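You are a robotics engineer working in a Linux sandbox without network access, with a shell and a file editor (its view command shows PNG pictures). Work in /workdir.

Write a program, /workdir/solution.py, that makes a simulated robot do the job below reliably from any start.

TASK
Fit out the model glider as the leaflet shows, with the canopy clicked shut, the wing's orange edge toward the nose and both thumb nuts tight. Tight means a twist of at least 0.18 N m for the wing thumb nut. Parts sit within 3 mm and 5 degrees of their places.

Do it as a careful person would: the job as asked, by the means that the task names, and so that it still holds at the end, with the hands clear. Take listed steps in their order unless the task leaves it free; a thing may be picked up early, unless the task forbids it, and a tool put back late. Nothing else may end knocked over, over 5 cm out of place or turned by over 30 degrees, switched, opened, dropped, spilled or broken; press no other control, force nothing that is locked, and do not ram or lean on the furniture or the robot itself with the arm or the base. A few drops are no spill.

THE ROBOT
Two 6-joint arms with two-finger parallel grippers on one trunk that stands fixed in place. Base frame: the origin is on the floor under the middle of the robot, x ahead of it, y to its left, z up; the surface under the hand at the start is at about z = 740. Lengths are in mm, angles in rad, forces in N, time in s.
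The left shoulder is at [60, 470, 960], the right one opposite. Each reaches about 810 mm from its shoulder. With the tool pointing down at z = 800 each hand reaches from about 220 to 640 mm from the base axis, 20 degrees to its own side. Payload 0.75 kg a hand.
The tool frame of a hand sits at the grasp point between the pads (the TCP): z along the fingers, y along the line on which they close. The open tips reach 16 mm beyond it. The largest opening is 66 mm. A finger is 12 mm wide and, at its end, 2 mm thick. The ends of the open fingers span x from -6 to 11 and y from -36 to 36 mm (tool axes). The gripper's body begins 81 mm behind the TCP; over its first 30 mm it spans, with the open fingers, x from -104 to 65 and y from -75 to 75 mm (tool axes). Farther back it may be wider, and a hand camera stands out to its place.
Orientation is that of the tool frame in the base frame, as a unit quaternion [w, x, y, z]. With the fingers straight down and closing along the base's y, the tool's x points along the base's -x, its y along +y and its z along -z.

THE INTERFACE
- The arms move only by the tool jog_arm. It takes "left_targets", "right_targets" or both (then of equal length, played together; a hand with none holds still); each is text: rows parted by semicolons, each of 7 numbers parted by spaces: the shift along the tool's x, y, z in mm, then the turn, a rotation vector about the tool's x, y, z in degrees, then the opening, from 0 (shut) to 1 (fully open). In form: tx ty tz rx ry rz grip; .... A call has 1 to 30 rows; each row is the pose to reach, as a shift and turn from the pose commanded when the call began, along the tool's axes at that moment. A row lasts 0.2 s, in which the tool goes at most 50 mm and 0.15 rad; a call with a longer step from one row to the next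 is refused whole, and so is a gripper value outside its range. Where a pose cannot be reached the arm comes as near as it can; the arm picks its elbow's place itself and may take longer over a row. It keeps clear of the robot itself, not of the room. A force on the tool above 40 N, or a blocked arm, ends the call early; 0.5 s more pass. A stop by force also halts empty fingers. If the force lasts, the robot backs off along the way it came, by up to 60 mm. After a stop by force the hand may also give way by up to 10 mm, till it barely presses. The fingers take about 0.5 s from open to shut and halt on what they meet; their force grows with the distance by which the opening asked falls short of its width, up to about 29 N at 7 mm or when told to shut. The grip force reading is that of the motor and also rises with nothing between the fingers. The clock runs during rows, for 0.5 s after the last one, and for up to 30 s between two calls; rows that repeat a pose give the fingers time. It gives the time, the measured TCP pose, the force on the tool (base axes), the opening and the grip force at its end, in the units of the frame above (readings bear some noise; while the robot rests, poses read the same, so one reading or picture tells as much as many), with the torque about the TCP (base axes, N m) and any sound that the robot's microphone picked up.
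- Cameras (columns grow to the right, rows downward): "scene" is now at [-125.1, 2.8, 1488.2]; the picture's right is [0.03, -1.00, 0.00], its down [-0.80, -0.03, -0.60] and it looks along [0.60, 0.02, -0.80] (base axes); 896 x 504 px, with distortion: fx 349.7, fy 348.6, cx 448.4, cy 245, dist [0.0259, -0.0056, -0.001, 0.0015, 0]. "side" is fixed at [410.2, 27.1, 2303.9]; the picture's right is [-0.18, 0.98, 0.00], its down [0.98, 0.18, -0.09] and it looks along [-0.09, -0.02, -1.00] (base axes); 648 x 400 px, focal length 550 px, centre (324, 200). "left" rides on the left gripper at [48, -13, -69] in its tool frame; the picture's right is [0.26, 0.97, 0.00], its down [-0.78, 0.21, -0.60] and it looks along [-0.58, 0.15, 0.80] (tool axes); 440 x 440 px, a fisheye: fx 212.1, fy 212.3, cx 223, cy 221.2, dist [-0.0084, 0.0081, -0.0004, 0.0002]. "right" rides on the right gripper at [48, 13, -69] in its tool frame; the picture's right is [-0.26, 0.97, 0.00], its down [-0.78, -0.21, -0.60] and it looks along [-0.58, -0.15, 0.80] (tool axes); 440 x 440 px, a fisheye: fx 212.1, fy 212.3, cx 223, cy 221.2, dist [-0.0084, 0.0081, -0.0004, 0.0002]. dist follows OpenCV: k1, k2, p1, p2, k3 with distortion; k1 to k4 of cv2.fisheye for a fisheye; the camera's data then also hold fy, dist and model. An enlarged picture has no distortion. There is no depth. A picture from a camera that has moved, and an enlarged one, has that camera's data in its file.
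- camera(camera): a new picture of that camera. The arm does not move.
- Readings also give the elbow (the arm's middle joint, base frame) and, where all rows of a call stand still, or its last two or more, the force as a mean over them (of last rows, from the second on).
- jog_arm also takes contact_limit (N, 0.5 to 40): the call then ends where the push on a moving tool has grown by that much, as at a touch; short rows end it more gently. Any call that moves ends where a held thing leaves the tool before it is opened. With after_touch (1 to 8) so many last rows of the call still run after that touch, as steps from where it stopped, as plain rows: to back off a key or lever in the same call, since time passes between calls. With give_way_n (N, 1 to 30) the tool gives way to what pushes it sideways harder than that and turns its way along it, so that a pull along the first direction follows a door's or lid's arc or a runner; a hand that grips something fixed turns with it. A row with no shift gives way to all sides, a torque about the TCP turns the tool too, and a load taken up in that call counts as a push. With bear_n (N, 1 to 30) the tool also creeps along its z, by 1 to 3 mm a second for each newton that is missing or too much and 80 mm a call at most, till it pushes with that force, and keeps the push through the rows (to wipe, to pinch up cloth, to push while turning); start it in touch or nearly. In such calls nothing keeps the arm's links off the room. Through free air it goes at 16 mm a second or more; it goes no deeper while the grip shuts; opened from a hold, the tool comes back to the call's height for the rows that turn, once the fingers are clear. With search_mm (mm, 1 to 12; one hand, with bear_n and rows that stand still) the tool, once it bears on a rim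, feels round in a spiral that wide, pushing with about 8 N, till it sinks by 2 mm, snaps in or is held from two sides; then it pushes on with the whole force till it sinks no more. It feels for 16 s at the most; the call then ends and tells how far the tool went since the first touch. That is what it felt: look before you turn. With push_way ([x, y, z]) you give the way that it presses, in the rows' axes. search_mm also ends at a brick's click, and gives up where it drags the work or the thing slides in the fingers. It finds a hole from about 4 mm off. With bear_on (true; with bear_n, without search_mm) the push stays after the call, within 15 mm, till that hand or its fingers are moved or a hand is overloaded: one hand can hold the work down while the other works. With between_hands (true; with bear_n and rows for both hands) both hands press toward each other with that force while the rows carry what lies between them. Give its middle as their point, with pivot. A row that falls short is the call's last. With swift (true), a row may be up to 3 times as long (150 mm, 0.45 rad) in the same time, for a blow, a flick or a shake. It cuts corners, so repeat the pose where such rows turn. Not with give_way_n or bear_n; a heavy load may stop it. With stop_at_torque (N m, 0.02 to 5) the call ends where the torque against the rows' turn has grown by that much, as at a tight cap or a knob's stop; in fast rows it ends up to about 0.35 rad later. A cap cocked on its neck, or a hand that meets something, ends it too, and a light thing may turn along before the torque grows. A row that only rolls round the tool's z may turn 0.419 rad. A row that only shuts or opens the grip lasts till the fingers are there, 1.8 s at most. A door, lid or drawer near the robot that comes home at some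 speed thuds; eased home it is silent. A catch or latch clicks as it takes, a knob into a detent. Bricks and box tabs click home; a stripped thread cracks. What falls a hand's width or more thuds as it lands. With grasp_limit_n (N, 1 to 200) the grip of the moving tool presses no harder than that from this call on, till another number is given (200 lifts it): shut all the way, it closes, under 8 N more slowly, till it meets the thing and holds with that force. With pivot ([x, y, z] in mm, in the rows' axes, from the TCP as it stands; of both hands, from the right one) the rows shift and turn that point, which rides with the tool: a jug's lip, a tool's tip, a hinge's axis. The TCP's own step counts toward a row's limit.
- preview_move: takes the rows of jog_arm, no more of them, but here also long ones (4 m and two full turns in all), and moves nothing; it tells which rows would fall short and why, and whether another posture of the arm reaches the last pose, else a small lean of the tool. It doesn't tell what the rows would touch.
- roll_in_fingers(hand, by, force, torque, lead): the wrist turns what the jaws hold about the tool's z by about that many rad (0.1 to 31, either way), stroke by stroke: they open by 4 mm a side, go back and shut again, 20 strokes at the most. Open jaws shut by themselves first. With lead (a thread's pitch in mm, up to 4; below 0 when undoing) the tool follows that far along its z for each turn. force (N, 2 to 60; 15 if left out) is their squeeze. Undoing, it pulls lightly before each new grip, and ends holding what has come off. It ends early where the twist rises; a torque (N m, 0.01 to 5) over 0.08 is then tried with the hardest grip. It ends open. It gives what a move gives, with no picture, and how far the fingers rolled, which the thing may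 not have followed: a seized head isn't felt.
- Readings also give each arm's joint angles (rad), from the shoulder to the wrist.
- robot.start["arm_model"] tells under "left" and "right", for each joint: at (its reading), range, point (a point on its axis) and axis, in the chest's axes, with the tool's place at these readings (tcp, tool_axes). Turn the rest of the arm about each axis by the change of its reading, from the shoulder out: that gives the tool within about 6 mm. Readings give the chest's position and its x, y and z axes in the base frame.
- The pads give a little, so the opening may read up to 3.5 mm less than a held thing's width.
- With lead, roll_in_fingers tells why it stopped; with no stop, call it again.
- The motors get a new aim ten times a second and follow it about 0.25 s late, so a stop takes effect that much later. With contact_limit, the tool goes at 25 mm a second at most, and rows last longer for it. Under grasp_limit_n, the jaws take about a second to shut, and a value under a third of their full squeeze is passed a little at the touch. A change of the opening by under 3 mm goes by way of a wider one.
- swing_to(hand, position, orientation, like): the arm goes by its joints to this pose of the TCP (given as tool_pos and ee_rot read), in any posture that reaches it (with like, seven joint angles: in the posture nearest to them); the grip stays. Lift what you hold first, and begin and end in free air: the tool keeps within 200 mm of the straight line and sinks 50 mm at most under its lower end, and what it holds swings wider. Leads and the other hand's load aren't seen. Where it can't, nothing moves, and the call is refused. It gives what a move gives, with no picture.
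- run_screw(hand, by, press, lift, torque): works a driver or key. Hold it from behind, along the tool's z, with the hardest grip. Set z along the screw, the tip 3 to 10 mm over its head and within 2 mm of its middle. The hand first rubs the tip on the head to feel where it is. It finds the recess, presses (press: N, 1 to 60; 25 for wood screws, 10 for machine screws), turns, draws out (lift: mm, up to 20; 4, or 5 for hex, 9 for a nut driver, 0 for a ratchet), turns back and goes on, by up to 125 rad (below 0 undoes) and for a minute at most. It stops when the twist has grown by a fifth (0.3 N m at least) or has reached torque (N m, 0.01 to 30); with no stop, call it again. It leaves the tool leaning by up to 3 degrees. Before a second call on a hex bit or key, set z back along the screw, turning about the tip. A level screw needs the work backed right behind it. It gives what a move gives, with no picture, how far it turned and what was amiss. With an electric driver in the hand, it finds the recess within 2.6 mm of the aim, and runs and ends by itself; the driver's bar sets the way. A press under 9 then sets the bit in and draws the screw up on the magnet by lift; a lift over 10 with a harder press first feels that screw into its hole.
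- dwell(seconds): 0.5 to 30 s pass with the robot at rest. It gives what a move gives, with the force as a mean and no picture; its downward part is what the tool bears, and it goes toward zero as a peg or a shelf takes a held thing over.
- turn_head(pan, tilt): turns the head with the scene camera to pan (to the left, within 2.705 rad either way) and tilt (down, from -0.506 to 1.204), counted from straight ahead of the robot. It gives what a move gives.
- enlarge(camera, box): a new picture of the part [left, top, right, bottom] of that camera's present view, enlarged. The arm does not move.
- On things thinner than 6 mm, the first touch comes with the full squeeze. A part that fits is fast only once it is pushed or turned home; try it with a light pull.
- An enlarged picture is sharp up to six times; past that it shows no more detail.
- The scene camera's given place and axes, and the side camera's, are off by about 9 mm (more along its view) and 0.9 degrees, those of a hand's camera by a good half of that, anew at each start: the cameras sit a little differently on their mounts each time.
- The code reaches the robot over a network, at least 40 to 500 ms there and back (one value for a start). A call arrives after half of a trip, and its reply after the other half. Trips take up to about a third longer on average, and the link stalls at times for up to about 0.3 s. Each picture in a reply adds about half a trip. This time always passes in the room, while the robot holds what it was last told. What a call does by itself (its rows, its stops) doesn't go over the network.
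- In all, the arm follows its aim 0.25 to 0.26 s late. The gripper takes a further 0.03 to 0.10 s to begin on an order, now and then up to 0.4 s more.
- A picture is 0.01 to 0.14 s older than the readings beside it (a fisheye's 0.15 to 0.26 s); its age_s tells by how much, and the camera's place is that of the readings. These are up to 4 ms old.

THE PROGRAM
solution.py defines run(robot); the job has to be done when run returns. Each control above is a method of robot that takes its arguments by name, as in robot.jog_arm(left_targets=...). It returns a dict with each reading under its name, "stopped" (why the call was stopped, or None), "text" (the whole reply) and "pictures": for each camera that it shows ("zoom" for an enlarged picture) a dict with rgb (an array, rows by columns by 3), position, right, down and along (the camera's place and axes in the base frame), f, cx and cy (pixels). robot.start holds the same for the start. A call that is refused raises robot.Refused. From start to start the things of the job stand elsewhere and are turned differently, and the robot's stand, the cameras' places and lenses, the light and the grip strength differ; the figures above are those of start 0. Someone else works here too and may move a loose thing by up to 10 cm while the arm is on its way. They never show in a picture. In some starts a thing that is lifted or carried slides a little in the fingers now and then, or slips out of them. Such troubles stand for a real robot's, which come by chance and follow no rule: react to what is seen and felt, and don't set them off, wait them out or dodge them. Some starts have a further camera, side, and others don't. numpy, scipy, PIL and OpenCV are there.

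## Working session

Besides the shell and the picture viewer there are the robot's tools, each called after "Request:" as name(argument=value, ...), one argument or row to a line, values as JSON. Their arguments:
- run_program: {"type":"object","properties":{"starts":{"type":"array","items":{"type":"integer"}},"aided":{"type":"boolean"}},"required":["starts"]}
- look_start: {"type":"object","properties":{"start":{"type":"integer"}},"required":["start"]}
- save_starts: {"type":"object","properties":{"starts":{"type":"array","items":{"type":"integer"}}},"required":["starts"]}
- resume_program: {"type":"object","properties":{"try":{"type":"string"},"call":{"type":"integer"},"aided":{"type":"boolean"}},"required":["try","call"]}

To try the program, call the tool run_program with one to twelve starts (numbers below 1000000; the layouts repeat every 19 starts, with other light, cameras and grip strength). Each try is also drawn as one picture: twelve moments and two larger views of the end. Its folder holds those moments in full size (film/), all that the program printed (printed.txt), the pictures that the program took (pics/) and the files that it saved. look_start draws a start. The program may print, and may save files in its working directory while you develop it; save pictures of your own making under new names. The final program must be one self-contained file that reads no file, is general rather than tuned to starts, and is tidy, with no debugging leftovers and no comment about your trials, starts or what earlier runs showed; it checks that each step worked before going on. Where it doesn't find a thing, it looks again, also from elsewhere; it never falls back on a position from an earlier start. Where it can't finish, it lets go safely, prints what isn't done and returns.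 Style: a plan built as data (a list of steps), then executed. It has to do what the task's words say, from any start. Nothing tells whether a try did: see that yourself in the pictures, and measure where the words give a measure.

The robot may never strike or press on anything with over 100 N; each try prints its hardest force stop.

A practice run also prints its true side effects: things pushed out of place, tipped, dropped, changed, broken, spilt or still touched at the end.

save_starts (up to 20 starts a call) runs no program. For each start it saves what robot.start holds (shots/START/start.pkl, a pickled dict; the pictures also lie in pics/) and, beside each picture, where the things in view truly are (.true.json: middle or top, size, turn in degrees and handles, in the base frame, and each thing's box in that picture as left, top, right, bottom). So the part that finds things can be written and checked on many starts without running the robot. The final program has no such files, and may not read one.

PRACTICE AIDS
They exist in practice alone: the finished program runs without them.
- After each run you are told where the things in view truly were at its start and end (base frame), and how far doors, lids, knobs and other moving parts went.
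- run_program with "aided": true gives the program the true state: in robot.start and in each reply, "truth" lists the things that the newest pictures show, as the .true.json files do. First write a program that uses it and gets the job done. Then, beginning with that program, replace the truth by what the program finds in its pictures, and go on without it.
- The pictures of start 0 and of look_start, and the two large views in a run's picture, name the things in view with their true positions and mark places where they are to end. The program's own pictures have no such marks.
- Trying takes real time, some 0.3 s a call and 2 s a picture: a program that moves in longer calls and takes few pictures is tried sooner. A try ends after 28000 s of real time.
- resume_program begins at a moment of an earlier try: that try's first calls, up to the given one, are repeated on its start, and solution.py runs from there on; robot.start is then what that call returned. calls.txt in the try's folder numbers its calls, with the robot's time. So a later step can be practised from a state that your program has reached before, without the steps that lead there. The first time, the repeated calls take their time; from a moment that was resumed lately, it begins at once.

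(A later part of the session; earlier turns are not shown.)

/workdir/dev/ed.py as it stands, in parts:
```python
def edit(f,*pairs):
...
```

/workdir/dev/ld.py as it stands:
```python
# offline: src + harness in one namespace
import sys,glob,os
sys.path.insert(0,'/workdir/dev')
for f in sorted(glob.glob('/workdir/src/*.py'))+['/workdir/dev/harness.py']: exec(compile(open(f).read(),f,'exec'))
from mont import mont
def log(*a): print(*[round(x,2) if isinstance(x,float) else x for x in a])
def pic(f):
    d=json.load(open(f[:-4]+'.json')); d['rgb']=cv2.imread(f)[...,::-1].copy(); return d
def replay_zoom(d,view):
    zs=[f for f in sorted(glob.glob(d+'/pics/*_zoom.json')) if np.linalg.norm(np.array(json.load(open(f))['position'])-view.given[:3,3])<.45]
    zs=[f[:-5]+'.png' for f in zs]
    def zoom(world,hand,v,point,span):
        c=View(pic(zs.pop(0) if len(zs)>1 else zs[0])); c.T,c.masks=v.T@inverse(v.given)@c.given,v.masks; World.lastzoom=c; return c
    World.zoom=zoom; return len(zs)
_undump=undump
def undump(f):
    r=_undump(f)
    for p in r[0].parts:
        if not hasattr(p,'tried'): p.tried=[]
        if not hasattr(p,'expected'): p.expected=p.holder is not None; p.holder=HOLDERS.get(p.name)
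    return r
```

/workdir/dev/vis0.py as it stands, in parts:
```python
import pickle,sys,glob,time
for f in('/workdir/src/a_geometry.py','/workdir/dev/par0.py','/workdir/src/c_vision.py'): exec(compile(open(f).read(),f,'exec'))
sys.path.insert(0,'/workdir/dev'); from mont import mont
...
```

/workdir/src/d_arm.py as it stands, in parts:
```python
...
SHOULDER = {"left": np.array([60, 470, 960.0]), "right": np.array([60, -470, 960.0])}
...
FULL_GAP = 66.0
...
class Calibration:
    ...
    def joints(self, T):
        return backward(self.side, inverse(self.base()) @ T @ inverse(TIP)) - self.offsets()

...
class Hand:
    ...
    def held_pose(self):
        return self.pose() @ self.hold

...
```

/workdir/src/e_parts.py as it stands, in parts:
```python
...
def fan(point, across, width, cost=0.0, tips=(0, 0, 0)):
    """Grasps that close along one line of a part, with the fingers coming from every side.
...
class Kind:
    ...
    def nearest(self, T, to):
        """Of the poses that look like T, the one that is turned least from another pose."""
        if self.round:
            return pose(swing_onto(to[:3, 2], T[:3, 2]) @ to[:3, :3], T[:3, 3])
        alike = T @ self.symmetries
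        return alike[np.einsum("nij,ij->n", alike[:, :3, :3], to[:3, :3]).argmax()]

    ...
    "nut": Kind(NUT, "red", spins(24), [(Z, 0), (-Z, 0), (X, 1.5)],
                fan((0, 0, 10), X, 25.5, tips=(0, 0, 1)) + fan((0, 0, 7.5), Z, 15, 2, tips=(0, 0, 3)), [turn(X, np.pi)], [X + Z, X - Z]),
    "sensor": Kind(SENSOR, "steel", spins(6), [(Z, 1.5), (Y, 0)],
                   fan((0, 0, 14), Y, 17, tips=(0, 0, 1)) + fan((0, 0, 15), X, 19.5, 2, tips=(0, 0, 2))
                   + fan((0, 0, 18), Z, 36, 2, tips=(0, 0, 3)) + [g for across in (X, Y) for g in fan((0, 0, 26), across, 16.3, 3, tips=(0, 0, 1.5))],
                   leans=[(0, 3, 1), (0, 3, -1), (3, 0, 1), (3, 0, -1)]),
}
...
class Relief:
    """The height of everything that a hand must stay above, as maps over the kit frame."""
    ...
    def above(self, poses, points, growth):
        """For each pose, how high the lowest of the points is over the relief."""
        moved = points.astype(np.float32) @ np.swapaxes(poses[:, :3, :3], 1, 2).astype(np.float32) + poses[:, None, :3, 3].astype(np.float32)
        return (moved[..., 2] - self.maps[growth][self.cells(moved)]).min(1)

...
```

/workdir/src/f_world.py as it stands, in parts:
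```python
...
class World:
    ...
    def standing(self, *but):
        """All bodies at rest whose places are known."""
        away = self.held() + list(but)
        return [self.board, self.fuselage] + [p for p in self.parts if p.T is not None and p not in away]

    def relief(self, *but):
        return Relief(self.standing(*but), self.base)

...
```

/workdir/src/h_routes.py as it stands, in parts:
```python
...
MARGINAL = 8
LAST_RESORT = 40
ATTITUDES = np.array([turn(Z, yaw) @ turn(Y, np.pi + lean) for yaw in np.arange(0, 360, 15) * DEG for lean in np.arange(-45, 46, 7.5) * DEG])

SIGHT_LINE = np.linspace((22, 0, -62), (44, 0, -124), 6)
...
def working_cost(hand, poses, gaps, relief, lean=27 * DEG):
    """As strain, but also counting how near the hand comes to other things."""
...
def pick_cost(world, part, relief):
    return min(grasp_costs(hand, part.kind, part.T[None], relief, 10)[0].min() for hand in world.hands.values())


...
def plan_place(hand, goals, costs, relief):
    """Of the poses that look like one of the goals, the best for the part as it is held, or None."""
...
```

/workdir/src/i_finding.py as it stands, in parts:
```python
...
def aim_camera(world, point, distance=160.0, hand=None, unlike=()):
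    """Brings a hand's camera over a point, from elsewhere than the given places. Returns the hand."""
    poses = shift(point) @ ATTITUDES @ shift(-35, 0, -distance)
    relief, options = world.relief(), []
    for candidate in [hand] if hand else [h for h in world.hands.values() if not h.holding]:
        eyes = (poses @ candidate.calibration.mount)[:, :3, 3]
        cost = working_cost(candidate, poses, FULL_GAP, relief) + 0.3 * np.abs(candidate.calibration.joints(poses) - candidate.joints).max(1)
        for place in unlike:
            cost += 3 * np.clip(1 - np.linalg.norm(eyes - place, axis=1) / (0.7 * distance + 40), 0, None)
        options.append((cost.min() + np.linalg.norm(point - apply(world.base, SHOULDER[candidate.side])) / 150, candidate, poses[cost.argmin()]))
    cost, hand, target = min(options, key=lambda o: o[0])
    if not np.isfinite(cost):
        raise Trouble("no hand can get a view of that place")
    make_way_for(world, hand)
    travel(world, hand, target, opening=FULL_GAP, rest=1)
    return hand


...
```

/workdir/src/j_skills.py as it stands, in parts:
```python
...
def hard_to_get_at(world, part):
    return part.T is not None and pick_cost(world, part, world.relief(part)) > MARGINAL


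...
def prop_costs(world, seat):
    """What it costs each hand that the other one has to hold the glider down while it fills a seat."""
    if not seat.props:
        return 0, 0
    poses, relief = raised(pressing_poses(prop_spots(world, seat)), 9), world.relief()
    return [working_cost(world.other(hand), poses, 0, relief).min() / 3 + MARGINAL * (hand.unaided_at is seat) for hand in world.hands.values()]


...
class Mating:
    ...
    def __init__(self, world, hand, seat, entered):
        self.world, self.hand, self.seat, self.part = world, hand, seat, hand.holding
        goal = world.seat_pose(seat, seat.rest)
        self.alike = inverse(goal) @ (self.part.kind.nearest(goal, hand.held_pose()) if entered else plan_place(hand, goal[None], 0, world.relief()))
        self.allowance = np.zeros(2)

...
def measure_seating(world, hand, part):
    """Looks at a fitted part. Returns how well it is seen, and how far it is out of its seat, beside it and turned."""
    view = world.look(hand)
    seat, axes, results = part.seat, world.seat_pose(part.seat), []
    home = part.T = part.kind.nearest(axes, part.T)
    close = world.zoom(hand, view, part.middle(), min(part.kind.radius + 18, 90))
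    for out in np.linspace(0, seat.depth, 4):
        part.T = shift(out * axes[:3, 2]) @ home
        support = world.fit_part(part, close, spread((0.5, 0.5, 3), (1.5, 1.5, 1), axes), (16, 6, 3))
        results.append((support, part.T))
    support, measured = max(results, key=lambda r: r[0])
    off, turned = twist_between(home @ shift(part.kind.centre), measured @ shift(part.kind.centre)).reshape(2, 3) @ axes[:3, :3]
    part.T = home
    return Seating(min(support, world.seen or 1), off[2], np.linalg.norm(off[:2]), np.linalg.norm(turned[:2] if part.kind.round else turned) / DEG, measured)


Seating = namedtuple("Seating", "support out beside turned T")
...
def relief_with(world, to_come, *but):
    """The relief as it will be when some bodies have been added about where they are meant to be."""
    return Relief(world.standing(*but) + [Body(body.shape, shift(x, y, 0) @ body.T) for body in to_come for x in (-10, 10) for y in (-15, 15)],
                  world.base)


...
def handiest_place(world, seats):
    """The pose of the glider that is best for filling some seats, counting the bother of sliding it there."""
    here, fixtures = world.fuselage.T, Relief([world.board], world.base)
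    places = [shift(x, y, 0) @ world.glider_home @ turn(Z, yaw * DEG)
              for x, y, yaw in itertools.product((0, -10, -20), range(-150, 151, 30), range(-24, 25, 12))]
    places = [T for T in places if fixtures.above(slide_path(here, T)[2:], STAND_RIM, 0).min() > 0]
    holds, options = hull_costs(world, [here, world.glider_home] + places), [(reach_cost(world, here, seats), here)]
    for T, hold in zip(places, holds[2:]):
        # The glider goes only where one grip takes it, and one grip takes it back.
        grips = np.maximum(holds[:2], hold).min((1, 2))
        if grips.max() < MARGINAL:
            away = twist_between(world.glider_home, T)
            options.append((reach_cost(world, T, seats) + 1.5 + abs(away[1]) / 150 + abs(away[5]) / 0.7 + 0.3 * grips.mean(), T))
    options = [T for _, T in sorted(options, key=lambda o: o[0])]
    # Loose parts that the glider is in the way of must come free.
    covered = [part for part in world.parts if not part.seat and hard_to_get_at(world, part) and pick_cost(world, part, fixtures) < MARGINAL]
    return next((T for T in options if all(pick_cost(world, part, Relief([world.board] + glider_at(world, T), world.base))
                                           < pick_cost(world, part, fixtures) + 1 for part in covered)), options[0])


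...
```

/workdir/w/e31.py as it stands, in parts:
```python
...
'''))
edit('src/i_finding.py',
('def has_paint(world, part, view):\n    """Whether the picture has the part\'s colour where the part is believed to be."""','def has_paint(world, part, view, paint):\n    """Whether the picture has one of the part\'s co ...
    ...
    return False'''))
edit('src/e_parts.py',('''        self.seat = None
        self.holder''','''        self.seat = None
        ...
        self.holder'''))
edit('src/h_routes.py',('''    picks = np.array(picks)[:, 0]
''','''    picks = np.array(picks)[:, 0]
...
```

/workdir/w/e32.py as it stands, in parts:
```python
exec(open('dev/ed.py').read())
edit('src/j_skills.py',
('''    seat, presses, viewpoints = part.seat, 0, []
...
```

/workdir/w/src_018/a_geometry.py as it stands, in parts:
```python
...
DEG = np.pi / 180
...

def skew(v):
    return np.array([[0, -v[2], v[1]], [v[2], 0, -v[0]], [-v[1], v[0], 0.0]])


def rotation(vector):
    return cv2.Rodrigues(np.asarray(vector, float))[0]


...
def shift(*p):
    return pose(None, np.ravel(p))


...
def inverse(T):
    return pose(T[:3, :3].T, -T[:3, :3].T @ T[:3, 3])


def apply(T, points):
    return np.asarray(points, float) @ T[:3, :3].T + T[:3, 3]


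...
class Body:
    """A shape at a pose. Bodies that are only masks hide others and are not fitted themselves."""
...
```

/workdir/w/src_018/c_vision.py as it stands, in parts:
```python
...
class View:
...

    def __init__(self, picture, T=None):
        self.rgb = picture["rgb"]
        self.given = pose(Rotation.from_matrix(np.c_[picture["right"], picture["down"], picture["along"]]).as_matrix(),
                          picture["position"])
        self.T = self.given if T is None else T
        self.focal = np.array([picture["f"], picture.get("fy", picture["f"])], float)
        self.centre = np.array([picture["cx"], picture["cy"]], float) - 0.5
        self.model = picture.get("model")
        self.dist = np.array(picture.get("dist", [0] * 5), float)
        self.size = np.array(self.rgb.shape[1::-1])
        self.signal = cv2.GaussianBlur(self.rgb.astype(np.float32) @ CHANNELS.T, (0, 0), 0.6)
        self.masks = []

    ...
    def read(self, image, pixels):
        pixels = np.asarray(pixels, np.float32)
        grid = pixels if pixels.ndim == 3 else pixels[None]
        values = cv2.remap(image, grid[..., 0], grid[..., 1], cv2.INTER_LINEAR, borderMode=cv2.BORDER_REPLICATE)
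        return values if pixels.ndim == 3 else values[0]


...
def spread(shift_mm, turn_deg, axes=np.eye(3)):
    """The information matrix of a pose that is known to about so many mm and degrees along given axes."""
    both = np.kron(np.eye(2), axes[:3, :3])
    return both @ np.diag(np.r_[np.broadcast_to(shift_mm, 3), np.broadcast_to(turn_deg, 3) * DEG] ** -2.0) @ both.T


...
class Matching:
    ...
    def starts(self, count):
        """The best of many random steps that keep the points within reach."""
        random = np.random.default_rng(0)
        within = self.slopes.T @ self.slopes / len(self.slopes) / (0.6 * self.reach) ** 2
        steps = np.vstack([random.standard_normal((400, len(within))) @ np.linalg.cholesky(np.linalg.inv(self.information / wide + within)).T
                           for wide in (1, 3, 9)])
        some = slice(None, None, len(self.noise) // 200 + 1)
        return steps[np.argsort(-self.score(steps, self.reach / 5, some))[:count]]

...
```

```bash
cd /workdir && cat dev/build.py dev/ed.py dev/full.py; sed -n 1,80p dev/harness.py
```

```text
import glob,sys
text='\n\n'.join(open(f).read().rstrip('\n')+'\n' for f in sorted(glob.glob('/workdir/src/*.py')))
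for f in sys.argv[1:]: text+='\n\n'+open(f).read()
open('/workdir/solution.py','w').write(text)
def edit(f,*pairs):
    s=open(f).read()
    for a,b in pairs:
        if isinstance(a,tuple):
            i=s.index(a[0]); j=s.index(a[1],i+1) if a[1] else len(s); s=s[:i]+b+s[j:]
        else:
            assert s.count(a)==1,(f,a,s.count(a)); s=s.replace(a,b)
    open(f,'w').write(s)
def choose(plan): return plan,3,2900
import os, pickle, time, json, glob, sys, traceback
np.set_printoptions(precision=2,suppress=True,linewidth=250)
START=int(os.path.basename(os.getcwd()).split('start')[-1].split('_')[0]) if 'start' in os.path.basename(os.getcwd()) else 0
LOG=None; ROB=None
def log(*a):
    global LOG
    if LOG is None: LOG=open('log.txt','a',buffering=1)
    print('[%d %.0f]'%(ROB.n,ROB.t) if ROB else '',*[round(x,2) if isinstance(x,float) else x for x in a],file=LOG)
class Rec:
    def __init__(s,robot,n=0):
        global ROB
        s.r=robot; s.start=robot.start; s.Refused=robot.Refused; s.n=n; s.t=0; s.calls=[]; ROB=s; s.wall=0
    def __getattr__(s,n):
        f=getattr(s.r,n)
        def g(**k):
            t=time.time(); s.n+=1; r=f(**k); s.wall+=time.time()-t; s.t=r.get('t',s.t); s.calls.append((s.n,n,k,{a:b for a,b in r.items() if a!='pictures'}))
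            if r['stopped']: log('STOPPED',n,r['stopped'])
            for line in r['text'].split('\n'):
                if n not in('camera','enlarge') and not line.startswith('rested') and not line.startswith(('t:','left','right','chest','head','stop')): log('TEXT',line[:400])
            return r
        return g
    def save(s): pickle.dump(s.calls,open('calls.pkl','wb'))
def draw(view,counted,bodies,scale=1,most=500):
    im=cv2.resize(view.rgb[...,::-1],None,fx=scale,fy=scale,interpolation=cv2.INTER_CUBIC)
    for b in counted:
        e=Edges(view,b,bodies,most)
        if not len(e.uv): continue
        t=e.matches()
        for u,tt in zip(e.uv,t):
            x,y=((u+.5)*scale).astype(int); im[y:y+1+(scale>1),x:x+1+(scale>1)]=(0,255,0) if tt>.3 else (255,0,255)
    return im
def tw(A,B):
    d=twist_between(A,B); return np.r_[d[:3],d[3:]/DEG].round(2)
def _vget(s): d=dict(s.__dict__); d.pop('signal',None); d['rgb']=cv2.imencode('.png',d['rgb'])[1]; return d
def _vset(s,d): s.__dict__.update(d); s.rgb=cv2.imdecode(s.rgb,1); s.signal=cv2.GaussianBlur(s.rgb.astype(np.float32) @ CHANNELS.T, (0, 0), 0.6)
View.__getstate__=_vget; View.__setstate__=_vset
class P(pickle.Pickler):
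    def persistent_id(s,o):
        if isinstance(o,Rec): return 'robot'
        if isinstance(o,Kind): return 'kind:'+[k for k,v in KINDS.items() if v is o][0]
        if isinstance(o,Shape):
            for k,v in KINDS.items():
                if v.shape is o: return 'shape:'+k
            for k in('TABLE','BOARD','FUSELAGE'):
                if globals()[k] is o: return 'g:'+k
        if isinstance(o,type) and globals().get(o.__name__) is o and o.__module__==World.__module__: return 'g:'+o.__name__
class U(pickle.Unpickler):
    def persistent_load(s,i):
        if i=='robot': return ROB
        a,b=i.split(':'); return globals()[b] if a=='g' else KINDS[b] if a=='kind' else KINDS[b].shape
def dump(o,f): P(open(f,'wb')).dump(o)
def undump(f): return U(open(f,'rb')).load()
NAMES={'nose ballast':'ballast','model battery':'battery','flight logger':'logger','canopy':'canopy','wing thumb nut':'nut','wingtip sensor':'sensor'}
def true_things(K): return json.load(open(glob.glob(f'/workdir/shots/{K%19}/pics/*scene.true.json')[0]))['things']
def true_board(K): return np.array([x for x in true_things(K) if 'board' in x['name']][0]['centre'][:2]+[752.])
def true_parts(K):
    th=json.load(open(glob.glob(f'/workdir/shots/{K%19}/pics/*scene.true.json')[0]))['things']; B=[x for x in th if 'board' in x['name']][0]['centre']; out=[]
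    for t in th:
        if t['name'] in NAMES:
            p=Part(NAMES[t['name']]); p.T=shift(np.array(t['centre'])-[B[0],B[1],752])@turn(Z,(t['yaw']+(30 if p.name=='sensor' else 90))*DEG)@shift(-p.kind.centre); p.tilt=t['tilt']; out.append(p)
    return out
```

```bash
cd /workdir && cp -r src bak/src_023b && python3 - <<'EOF'
exec(open('dev/ed.py').read())
edit('src/a_geometry.py',(("def skew(v):","def rotation(vector)"),""))
edit('src/c_vision.py',("def __init__(self, picture, T=None):","def __init__(self, picture):"),
 ("self.T = self.given if T is None else T","self.T = self.given"),
 ("""        steps = np.vstack([random.standard_normal((400, len(within))) @ np.linalg.cholesky(np.linalg.inv(self.information / wide + within)).T
                           for wide in (1, 3, 9)])
""","""        spreads = [np.linalg.cholesky(np.linalg.inv(self.information / wide + within)) for wide in (1, 3, 9)]
        steps = np.vstack([random.standard_normal((400, len(within))) @ spread.T for spread in spreads])
"""))
edit('src/e_parts.py',("""tips=(0, 0, 3)) + [g for across in (X, Y) for g in fan((0, 0, 26), across, 16.3, 3, tips=(0, 0, 1.5))],
""","""tips=(0, 0, 3))
                   + [g for across in (X, Y) for g in fan((0, 0, 26), across, 16.3, 3, tips=(0, 0, 1.5))],
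"""),
("""        moved = points.astype(np.float32) @ np.swapaxes(poses[:, :3, :3], 1, 2).astype(np.float32) + poses[:, None, :3, 3].astype(np.float32)
""","""        poses = poses.astype(np.float32)
        moved = points.astype(np.float32) @ np.swapaxes(poses[:, :3, :3], 1, 2) + poses[:, None, :3, 3]
"""))
edit('src/h_routes.py',("""lean) for yaw in np.arange(0, 360, 15) * DEG for lean in np.arange(-45, 46, 7.5) * DEG])""",
"""lean)
                      for yaw in np.arange(0, 360, 15) * DEG for lean in np.arange(-45, 46, 7.5) * DEG])"""))
edit('src/i_finding.py',("""        cost = working_cost(candidate, poses, FULL_GAP, relief) + 0.3 * np.abs(candidate.calibration.joints(poses) - candidate.joints).max(1)
""","""        swing = np.abs(candidate.calibration.joints(poses) - candidate.joints).max(1)
        cost = working_cost(candidate, poses, FULL_GAP, relief) + 0.3 * swing
"""),
("""        options.append((cost.min() + np.linalg.norm(point - apply(world.base, SHOULDER[candidate.side])) / 150, candidate, poses[cost.argmin()]))
""","""        from_shoulder = np.linalg.norm(point - apply(world.base, SHOULDER[candidate.side]))
        options.append((cost.min() + from_shoulder / 150, candidate, poses[cost.argmin()]))
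"""))
edit('src/j_skills.py',
("""MARGINAL * (hand.unaided_at is seat) for hand in world.hands.values()]""","""MARGINAL * (hand.unaided_at is seat)
            for hand in world.hands.values()]"""),
("""        self.alike = inverse(goal) @ (self.part.kind.nearest(goal, hand.held_pose()) if entered else plan_place(hand, goal[None], 0, world.relief()))
""","""        placed = self.part.kind.nearest(goal, hand.held_pose()) if entered else plan_place(hand, goal[None], 0, world.relief())
        self.alike = inverse(goal) @ placed
"""),
("""    return Seating(min(support, world.seen or 1), off[2], np.linalg.norm(off[:2]), np.linalg.norm(turned[:2] if part.kind.round else turned) / DEG, measured)
""","""    askew = np.linalg.norm(turned[:2] if part.kind.round else turned) / DEG
    return Seating(min(support, world.seen or 1), off[2], np.linalg.norm(off[:2]), askew, measured)
"""),
("""    return Relief(world.standing(*but) + [Body(body.shape, shift(x, y, 0) @ body.T) for body in to_come for x in (-10, 10) for y in (-15, 15)],
                  world.base)
""","""    added = [Body(body.shape, shift(x, y, 0) @ body.T) for body in to_come for x in (-10, 10) for y in (-15, 15)]
    return Relief(world.standing(*but) + added, world.base)
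"""),
("""    covered = [part for part in world.parts if not part.seat and hard_to_get_at(world, part) and pick_cost(world, part, fixtures) < MARGINAL]
""","""    covered = [part for part in world.parts
               if not part.seat and hard_to_get_at(world, part) and pick_cost(world, part, fixtures) < MARGINAL]
"""))
EOF
awk 'length>140 {print FILENAME": "FNR": "length}' src/*.py; diff -r src bak/src_023b | grep -c '^[<>]'; grep -n "from_shoulder\|swing = \|placed = \|askew\|added = \|spreads" src/*.py; sed -n 120,420p src/j_skills.py
```

```text
43
src/c_vision.py:286:        spreads = [np.linalg.cholesky(np.linalg.inv(self.information / wide + within)) for wide in (1, 3, 9)]
src/c_vision.py:287:        steps = np.vstack([random.standard_normal((400, len(within))) @ spread.T for spread in spreads])
src/e_parts.py:175:        from_shoulder = np.hypot(ahead - SHOULDER["left"][0], np.abs(left) - SHOULDER["left"][1])
src/e_parts.py:176:        for region, top in ((ahead < 172, 835), (from_shoulder < 105, 850), (from_shoulder < 92, 1010)):
src/i_finding.py:17:        swing = np.abs(candidate.calibration.joints(poses) - candidate.joints).max(1)
src/i_finding.py:21:        from_shoulder = np.linalg.norm(point - apply(world.base, SHOULDER[candidate.side]))
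src/i_finding.py:22:        options.append((cost.min() + from_shoulder / 150, candidate, poses[cost.argmin()]))
src/j_skills.py:202:        placed = self.part.kind.nearest(goal, hand.held_pose()) if entered else plan_place(hand, goal[None], 0, world.relief())
src/j_skills.py:351:    askew = np.linalg.norm(turned[:2] if part.kind.round else turned) / DEG
src/j_skills.py:352:    return Seating(min(support, world.seen or 1), off[2], np.linalg.norm(off[:2]), askew, measured)
src/j_skills.py:442:    added = [Body(body.shape, shift(x, y, 0) @ body.T) for body in to_come for x in (-10, 10) for y in (-15, 15)]
                get_at(world, loose[0])
                find_parts(world, loose)
            helping = prop_costs(world, seat)
            routes = [(route, part) for part in loose for route in [plan_route(world, part, goals, helping)] if route]
            if not routes:
                raise Trouble(f"no hand can bring the {seat.name} to its place")
            route, part = min(routes, key=lambda r: r[0].cost)
            if not pick_up(world, part, route):
                continue
            hand, staging = route.hand, route.staging
        if staging is None and hand.holding.name == seat.name and plan_place(hand, goals, 0, world.relief()) is not None:
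            return hand
        set_down(world, hand, staging)
    raise Trouble(f"can't get hold of the {seat.name}")


# ---------------------------------------------------------------- pressing with the fingertips

def pressing_poses(points):
    return np.vstack([shift(point) @ ATTITUDES for point in points])


def prop_spots(world, seat):
    spots = apply(world.fuselage.T, [(0, along, 0) for along in seat.props])
    return np.c_[spots[:, :2], floors(world, spots, DECK + 40)]


def prop_costs(world, seat):
    """What it costs each hand that the other one has to hold the glider down while it fills a seat."""
    if not seat.props:
        return 0, 0
    poses, relief = raised(pressing_poses(prop_spots(world, seat)), 9), world.relief()
    return [working_cost(world.other(hand), poses, 0, relief).min() / 3 + MARGINAL * (hand.unaided_at is seat)
            for hand in world.hands.values()]


def press_on(world, points, hands, force, busy=None):
    """Presses shut fingertips on the best of some points of the glider. Returns the hand.

    Busy is the other hand with the poses that it needs.
    """
    relief, poses = world.relief(), pressing_poses(points)
    costs = np.array([working_cost(hand, raised(poses, 9), 0, relief) + 0.1 * np.abs(hand.calibration.joints(poses) - hand.joints).max(1)
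                      for hand in hands])
    if busy:
        some = np.isfinite(costs[0])
        costs[0, some] += np.maximum(*[crowding(hands[0], raised(poses[some], height), *busy) for height in (0, 45)]) if some.any() else 0
    if not np.isfinite(costs.min()):
        raise Trouble("no hand can reach the place to press on")
    number, attitude = np.unravel_index(costs.argmin(), costs.shape)
    hand, target = hands[number], inverse(world.fuselage.T) @ poses[attitude]
    if not busy:
        make_way_for(world, hand)
    travel(world, hand, raised(world.fuselage.T @ target, 25), relief, opening=0, rest=1)
    world.look(hand)
    hand.go(raised(world.fuselage.T @ target, 4), step=7, rest=1)
    hand.settle(raised(world.fuselage.T @ target, 3), within=2.0, tries=2)
    hand.creep(raised(world.fuselage.T @ target, -3), free=False)
    for _ in range(7):
        if hand.resistance(-Z) > force or hand.push(-Z, 4):
            break
    world.disturb()
    return hand


def lift_off(hand):
    hand.relax()
    hand.go(raised(hand.pose(), 40), step=10)
    hand.grip(FULL_GAP)


# ---------------------------------------------------------------- fitting

class Mating:
    """A held part on its way into a seat. Its progress is told by how far out of the seat it is.

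    The allowance makes up for a sideways drift that the hand has shown on its last stretch.
    """

    def __init__(self, world, hand, seat, entered):
        self.world, self.hand, self.seat, self.part = world, hand, seat, hand.holding
        goal = world.seat_pose(seat, seat.rest)
        placed = self.part.kind.nearest(goal, hand.held_pose()) if entered else plan_place(hand, goal[None], 0, world.relief())
        self.alike = inverse(goal) @ placed
        self.allowance = np.zeros(2)

    def way(self):
        return self.world.seat_pose(self.seat)[:3, 2]

    def target(self, out):
        return self.world.seat_pose(self.seat, out) @ shift(*self.allowance, 0) @ self.alike @ inverse(self.hand.hold)

    def offset(self):
        """Where the part is, in the axes of its seat."""
        return (inverse(self.world.seat_pose(self.seat)) @ self.hand.held_pose() @ inverse(self.alike))[:3, 3]

    def out(self):
        return self.offset()[2]

    def inside(self):
        return -5 < self.out() < self.seat.depth - 2.5 and np.linalg.norm(self.offset()[:2]) < 2.5

    def tilt(self):
        return angle_between((self.hand.held_pose() @ inverse(self.alike))[:3, 2], self.way())

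    def look(self):
        check_hold(self.hand)
        self.world.look(self.hand)

    def check_prospects(self):
        """Makes sure that the glider is in sight and that the part, as it is held now, can go in."""
        if self.world.seen is not None and self.world.seen < 0.22:
            raise Trouble("the glider isn't where it was")
        target = self.target(max(self.seat.rest, self.seat.depth - 5))
        if (joint_room(self.hand.calibration.joints(target)) < -0.09 or self.hand.hold_support < 0.25
                or self.world.relief().clearance(target[None], self.hand.gap)[0] < -4):
            raise Trouble(f"the {self.part.name} has slid in the fingers")

    def approach(self):
        travel(self.world, self.hand, raised(self.target(self.seat.depth + 9), 12), rest=1)
        self.look()
        self.check_prospects()

    def line_up(self):
        """Brings the part up to the mouth of its seat, by sight."""
        hand = self.hand
        for _ in range(4):
            hand.go(self.target(self.seat.depth + 6), step=7, rest=1)
            hand.settle(self.target(self.seat.depth + 4), self.way(), 1.5, 1)
            self.look()
            self.check_prospects()
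            if np.linalg.norm(hand.miss(self.target(self.seat.depth + 4), self.way())[0]) < 4.5:
                break
        hand.settle(self.target(self.seat.depth + 2), self.way(), 0.9, 4)

    def try_mouth(self):
        self.hand.creep(self.target(self.seat.depth - 5), self.way(), free=False)
        if self.out() > self.seat.depth - 3 and np.linalg.norm(self.offset()[:2]) < 2:
            self.hand.push(-self.way(), 4)
        self.world.disturb(0.7, 0.4)

    def feel_for_mouth(self, width):
        self.hand.seek(-self.way(), width)
        self.world.disturb()

    def back_off(self):
        self.hand.go(shift(max(self.seat.depth + 8 - self.out(), 2) * self.way()) @ self.hand.pose(), step=5, rest=1)

    def enter(self):
        """Brings the part through the mouth of its seat: by sight, and by feel if that fails."""
        for width in (4, 4, 5, 5, 6, 6):
            self.line_up()
            self.try_mouth()
            self.look()
            drift = self.offset()[:2]
            if not self.inside() and np.linalg.norm(drift) < width + 0.5:
                self.feel_for_mouth(width)
                self.look()
            if self.inside():
                self.allowance = np.zeros(2)
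                return
            self.allowance = np.clip(self.allowance - 0.6 * drift, -4, 4)
            self.back_off()
        raise Trouble(f"the {self.part.name} won't go into its place")

    def push_home(self):
        """Pushes the part on till it is seen to be home, or till it goes no further."""
        hand, seat, way = self.hand, self.seat, self.way()
        for _ in range(3):
            if self.tilt() > 4 * DEG:
                hand.go(self.target(self.out() + 1), step=2, free=False, rest=1)
                self.world.disturb()
                self.look()
            start = self.out()
            for _ in range(4):
                if self.out() < seat.rest + 1 or hand.resistance(-way) > 18:
                    break
                hand.push(-way, min(self.out() - seat.rest, 10))
            if seat.overrun:
                hand.push(-way, seat.overrun)
            self.world.disturb(2.5)
            self.look()
            if self.out() < seat.rest + 1.3 or self.out() > start - 0.7:
                break
        hand.relax()

    def release(self):
        let_go(self.world, self.hand)
        self.part.T, self.part.seat = self.world.seat_pose(self.seat) @ self.alike, self.seat
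        self.world.disturb()


def insert(world, hand, seat, entered=False):
    """Puts the held part into its seat, with the other hand holding the glider down if the seat asks for that."""
    mating, helper = Mating(world, hand, seat, entered), None
    if not entered:
        mating.approach()
    try:
        if seat.props:
            needed = np.array([mating.target(0), hand.pose(), raised(mating.target(0), 50)])
            helper = press_on(world, prop_spots(world, seat), [world.other(hand)], 17, (hand, needed))
        if not entered:
            mating.enter()
        mating.push_home()
        mating.release()
    except Trouble:
        if seat.props and not helper:
            hand.unaided_at = seat
        if hand.holding and entered:
            mating.release()
        elif hand.holding:
            mating.back_off()
        raise
    finally:
        if helper:
            lift_off(helper)


def measure_seating(world, hand, part):
    """Looks at a fitted part. Returns how well it is seen, and how far it is out of its seat, beside it and turned."""
    view = world.look(hand)
    seat, axes, results = part.seat, world.seat_pose(part.seat), []
    home = part.T = part.kind.nearest(axes, part.T)
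    close = world.zoom(hand, view, part.middle(), min(part.kind.radius + 18, 90))
    for out in np.linspace(0, seat.depth, 4):
        part.T = shift(out * axes[:3, 2]) @ home
        support = world.fit_part(part, close, spread((0.5, 0.5, 3), (1.5, 1.5, 1), axes), (16, 6, 3))
        results.append((support, part.T))
    support, measured = max(results, key=lambda r: r[0])
    off, turned = twist_between(home @ shift(part.kind.centre), measured @ shift(part.kind.centre)).reshape(2, 3) @ axes[:3, :3]
    part.T = home
    askew = np.linalg.norm(turned[:2] if part.kind.round else turned) / DEG
    return Seating(min(support, world.seen or 1), off[2], np.linalg.norm(off[:2]), askew, measured)


Seating = namedtuple("Seating", "support out beside turned T")


def canopy_is_shut(world):
    return [sound for sound in world.sounds if sound in ("snap", "pop")][-1:] == ["snap"]


def push_again(world, part, T):
    """Grips a part that is at a pose short of home and pushes it on. Returns the hand."""
    seat = part.seat
    part.T = part.holder = T
    route = plan_route(world, part, T[None], prop_costs(world, seat))
    if not route or route.staging is not None or not take_hold(world, part, route):
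        raise Trouble(f"can't get hold of the {part.name} to push it home")
    insert(world, route.hand, seat, entered=True)
    return route.hand


def secure(world, hand, part):
    """Checks that a fitted part is home, from other sides if in doubt, and presses it home if it isn't."""
    seat, presses, viewpoints, outs = part.seat, 0, [], []
    while True:
        seen, slack = measure_seating(world, hand, part), 1.9 if presses or viewpoints else 1.5
        in_line = seen.support > 0.3 and seen.beside < 2.5 and seen.turned < 8
        if in_line:
            outs.append(seen.out)
            home = np.median(outs) < seat.rest + slack + 0.5 if part.name == "nut" else np.median(outs) < slack and seen.turned < 4.5
            if home and (part.name != "canopy" or canopy_is_shut(world)):
                return
        if in_line and seat.spot and presses < 2:
            spot = apply(world.seat_pose(seat, max(seen.out, 0)), seat.spot)
            hand = press_on(world, [spot], list(world.hands.values()), 20 if part.name == "canopy" else 8)
            lift_off(hand)
            presses, outs = presses + 1, []
        elif len(viewpoints) < (2 if min(outs, default=slack) < slack else 1):
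            viewpoints.append(hand.calibration.camera(hand.joints)[:3, 3])
            hand = aim_camera(world, part.middle(), 70, unlike=viewpoints)
        elif in_line and not presses and part.name != "nut":
            hand = push_again(world, part, seen.T)
            presses, viewpoints, outs = 1, [], []
        else:
            break
    part.T, part.seat = seen.T, None
    if in_line:
        part.holder = seen.T
    elif seen.support <= 0.3:
        part.lose(part.middle())
    raise Trouble(f"the {part.name} isn't in its place")


def occupant(world, seat):
    """The part in a seat, if there is one. A part that was lost close by may have dropped into it."""
    for part in world.parts:
        if part.seat is seat:
            return part
    home = world.seat_pose(seat)
    for part in world.parts:
        if part.name == seat.name and part.T is None and np.linalg.norm(part.last_seen[:2] - home[:2, 3]) < 60:
            hand = aim_camera(world, apply(home, part.kind.centre), 70)
            part.T, part.seat = world.seat_pose(seat), seat
            if measure_seating(world, hand, part).support > SURE:
                return part
            part.lose(part.last_seen)
    return None
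```

```bash
cd /workdir && python3 dev/build.py && python3 -c "import ast;ast.parse(open('solution.py').read())" && head -30 w/mc.py | cut -c1-200 && (time timeout 500 python3 w/mc.py 5 3) 2>&1 | tail -15; python3 - <<'EOF'
import ast,builtins
src=open('/workdir/solution.py').read(); t=ast.parse(src)
import symtable
st=symtable.symtable(src,'s','exec'); g={s.get_name() for s in st.get_symbols() if s.is_assigned() or s.is_imported() or s.is_namespace()}
used=set()
def walk(x):
    for s in x.get_symbols():
        if s.is_global() and s.is_referenced():
            used.add(s.get_name())
            if s.get_name() not in g and not hasattr(builtins,s.get_name()): print('undefined',x.get_name(),s.get_name())
    for c in x.get_children(): walk(c)
walk(st); print('unused',g-used)
EOF
```

```text
exec(open('/workdir/dev/ld.py').read())
class R: pass
def make(K,rng):
    r=R(); r.start=pickle.load(open(f'/workdir/shots/{K}/start.pkl','rb')); w=World(r)
    w.base=shift(-true_board(K)+np.r_[rng.normal(0,3,2),0])
    for s,h in w.hands.items():
        h.calibration=Calibration(s,w.base,inverse(TIP)@h.given_mount); h.calibration.state[6:12]=rng.normal(0,1,6)*np.array([.7,.8,.8,2,2,2])*DEG
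    w.glider_home=w.fuselage.T
    for t in true_parts(K):
        p=[p for p in w.parts if p.name==t.name and p.T is None][0]; p.T=t.T
        if t.tilt>45: p.T=p.kind.resting(-Z if t.tilt>150 else Y if p.name=='sensor' else X,rng.uniform(0,6.3),*t.middle()[:2],0 if (np.abs(t.middle()[:2])<BOARD_HALF).all() else -12)
    for p in w.parts:
        if p.T is None: p.T=HOLDERS[p.name]
    return w
def jiggle(w,p,rng):
    for _ in range(50):
        a=rng.uniform(0,6.3); d=rng.uniform(50,100); m=p.middle(); q=m[:2]+d*np.array([np.cos(a),np.sin(a)])
        if apply(inverse(w.base),np.r_[q,0])[0]<178+p.kind.radius: continue
        T=shift(*q,m[2])@turn(Z,rng.normal(0,.3))@shift(-m)@p.T
        pts=apply(T,p.kind.skin); ins=(np.abs(pts[:,:2])<BOARD_HALF).all(1)
        if ins.all(): fl=0
        elif not (np.abs(pts[:,:2])<BOARD_HALF+3).all(1).any(): fl=-12
        else: continue
        T=shift(0,0,fl-pts[:,2].min())@T
        if w.relief(p).above(T[None],p.kind.skin,2)[0]>-.6: p.T=T; return True
def fit_seat(w,seat,out,rng):
    for n in range(8):
        loose=[p for p in w.parts if p.name==seat.name and not p.seat]
        if n==0 and rng.random()<.15 and loose[0].holder is None and jiggle(w,loose[0],rng): out.append('~')
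        if all(hard_to_get_at(w,p) for p in loose): out.append('HARD(%s %s %.0f)'%(seat.name,loose[0].middle().round(),pick_cost(w,loose[0],w.relief(loose[0]))))
3 balL1 batL1 logL2 canL0 h[0,0] nosL0 h[0,0] taiR0 h[0,0] finR0 winR2 slider[-22 -37   0] nutR0 turnr37/0 nutR0 turnr37/0 h[0,0] senR1 h[0,0] senR0 slider[-4  3  3] againr0 againl0 10s

real	0m11.483s
user	0m10.838s
sys	0m0.699s
undefined top self
undefined top T
undefined top planes
undefined top rise
undefined top level
undefined top top
undefined top bottom
unused {'run'}
```

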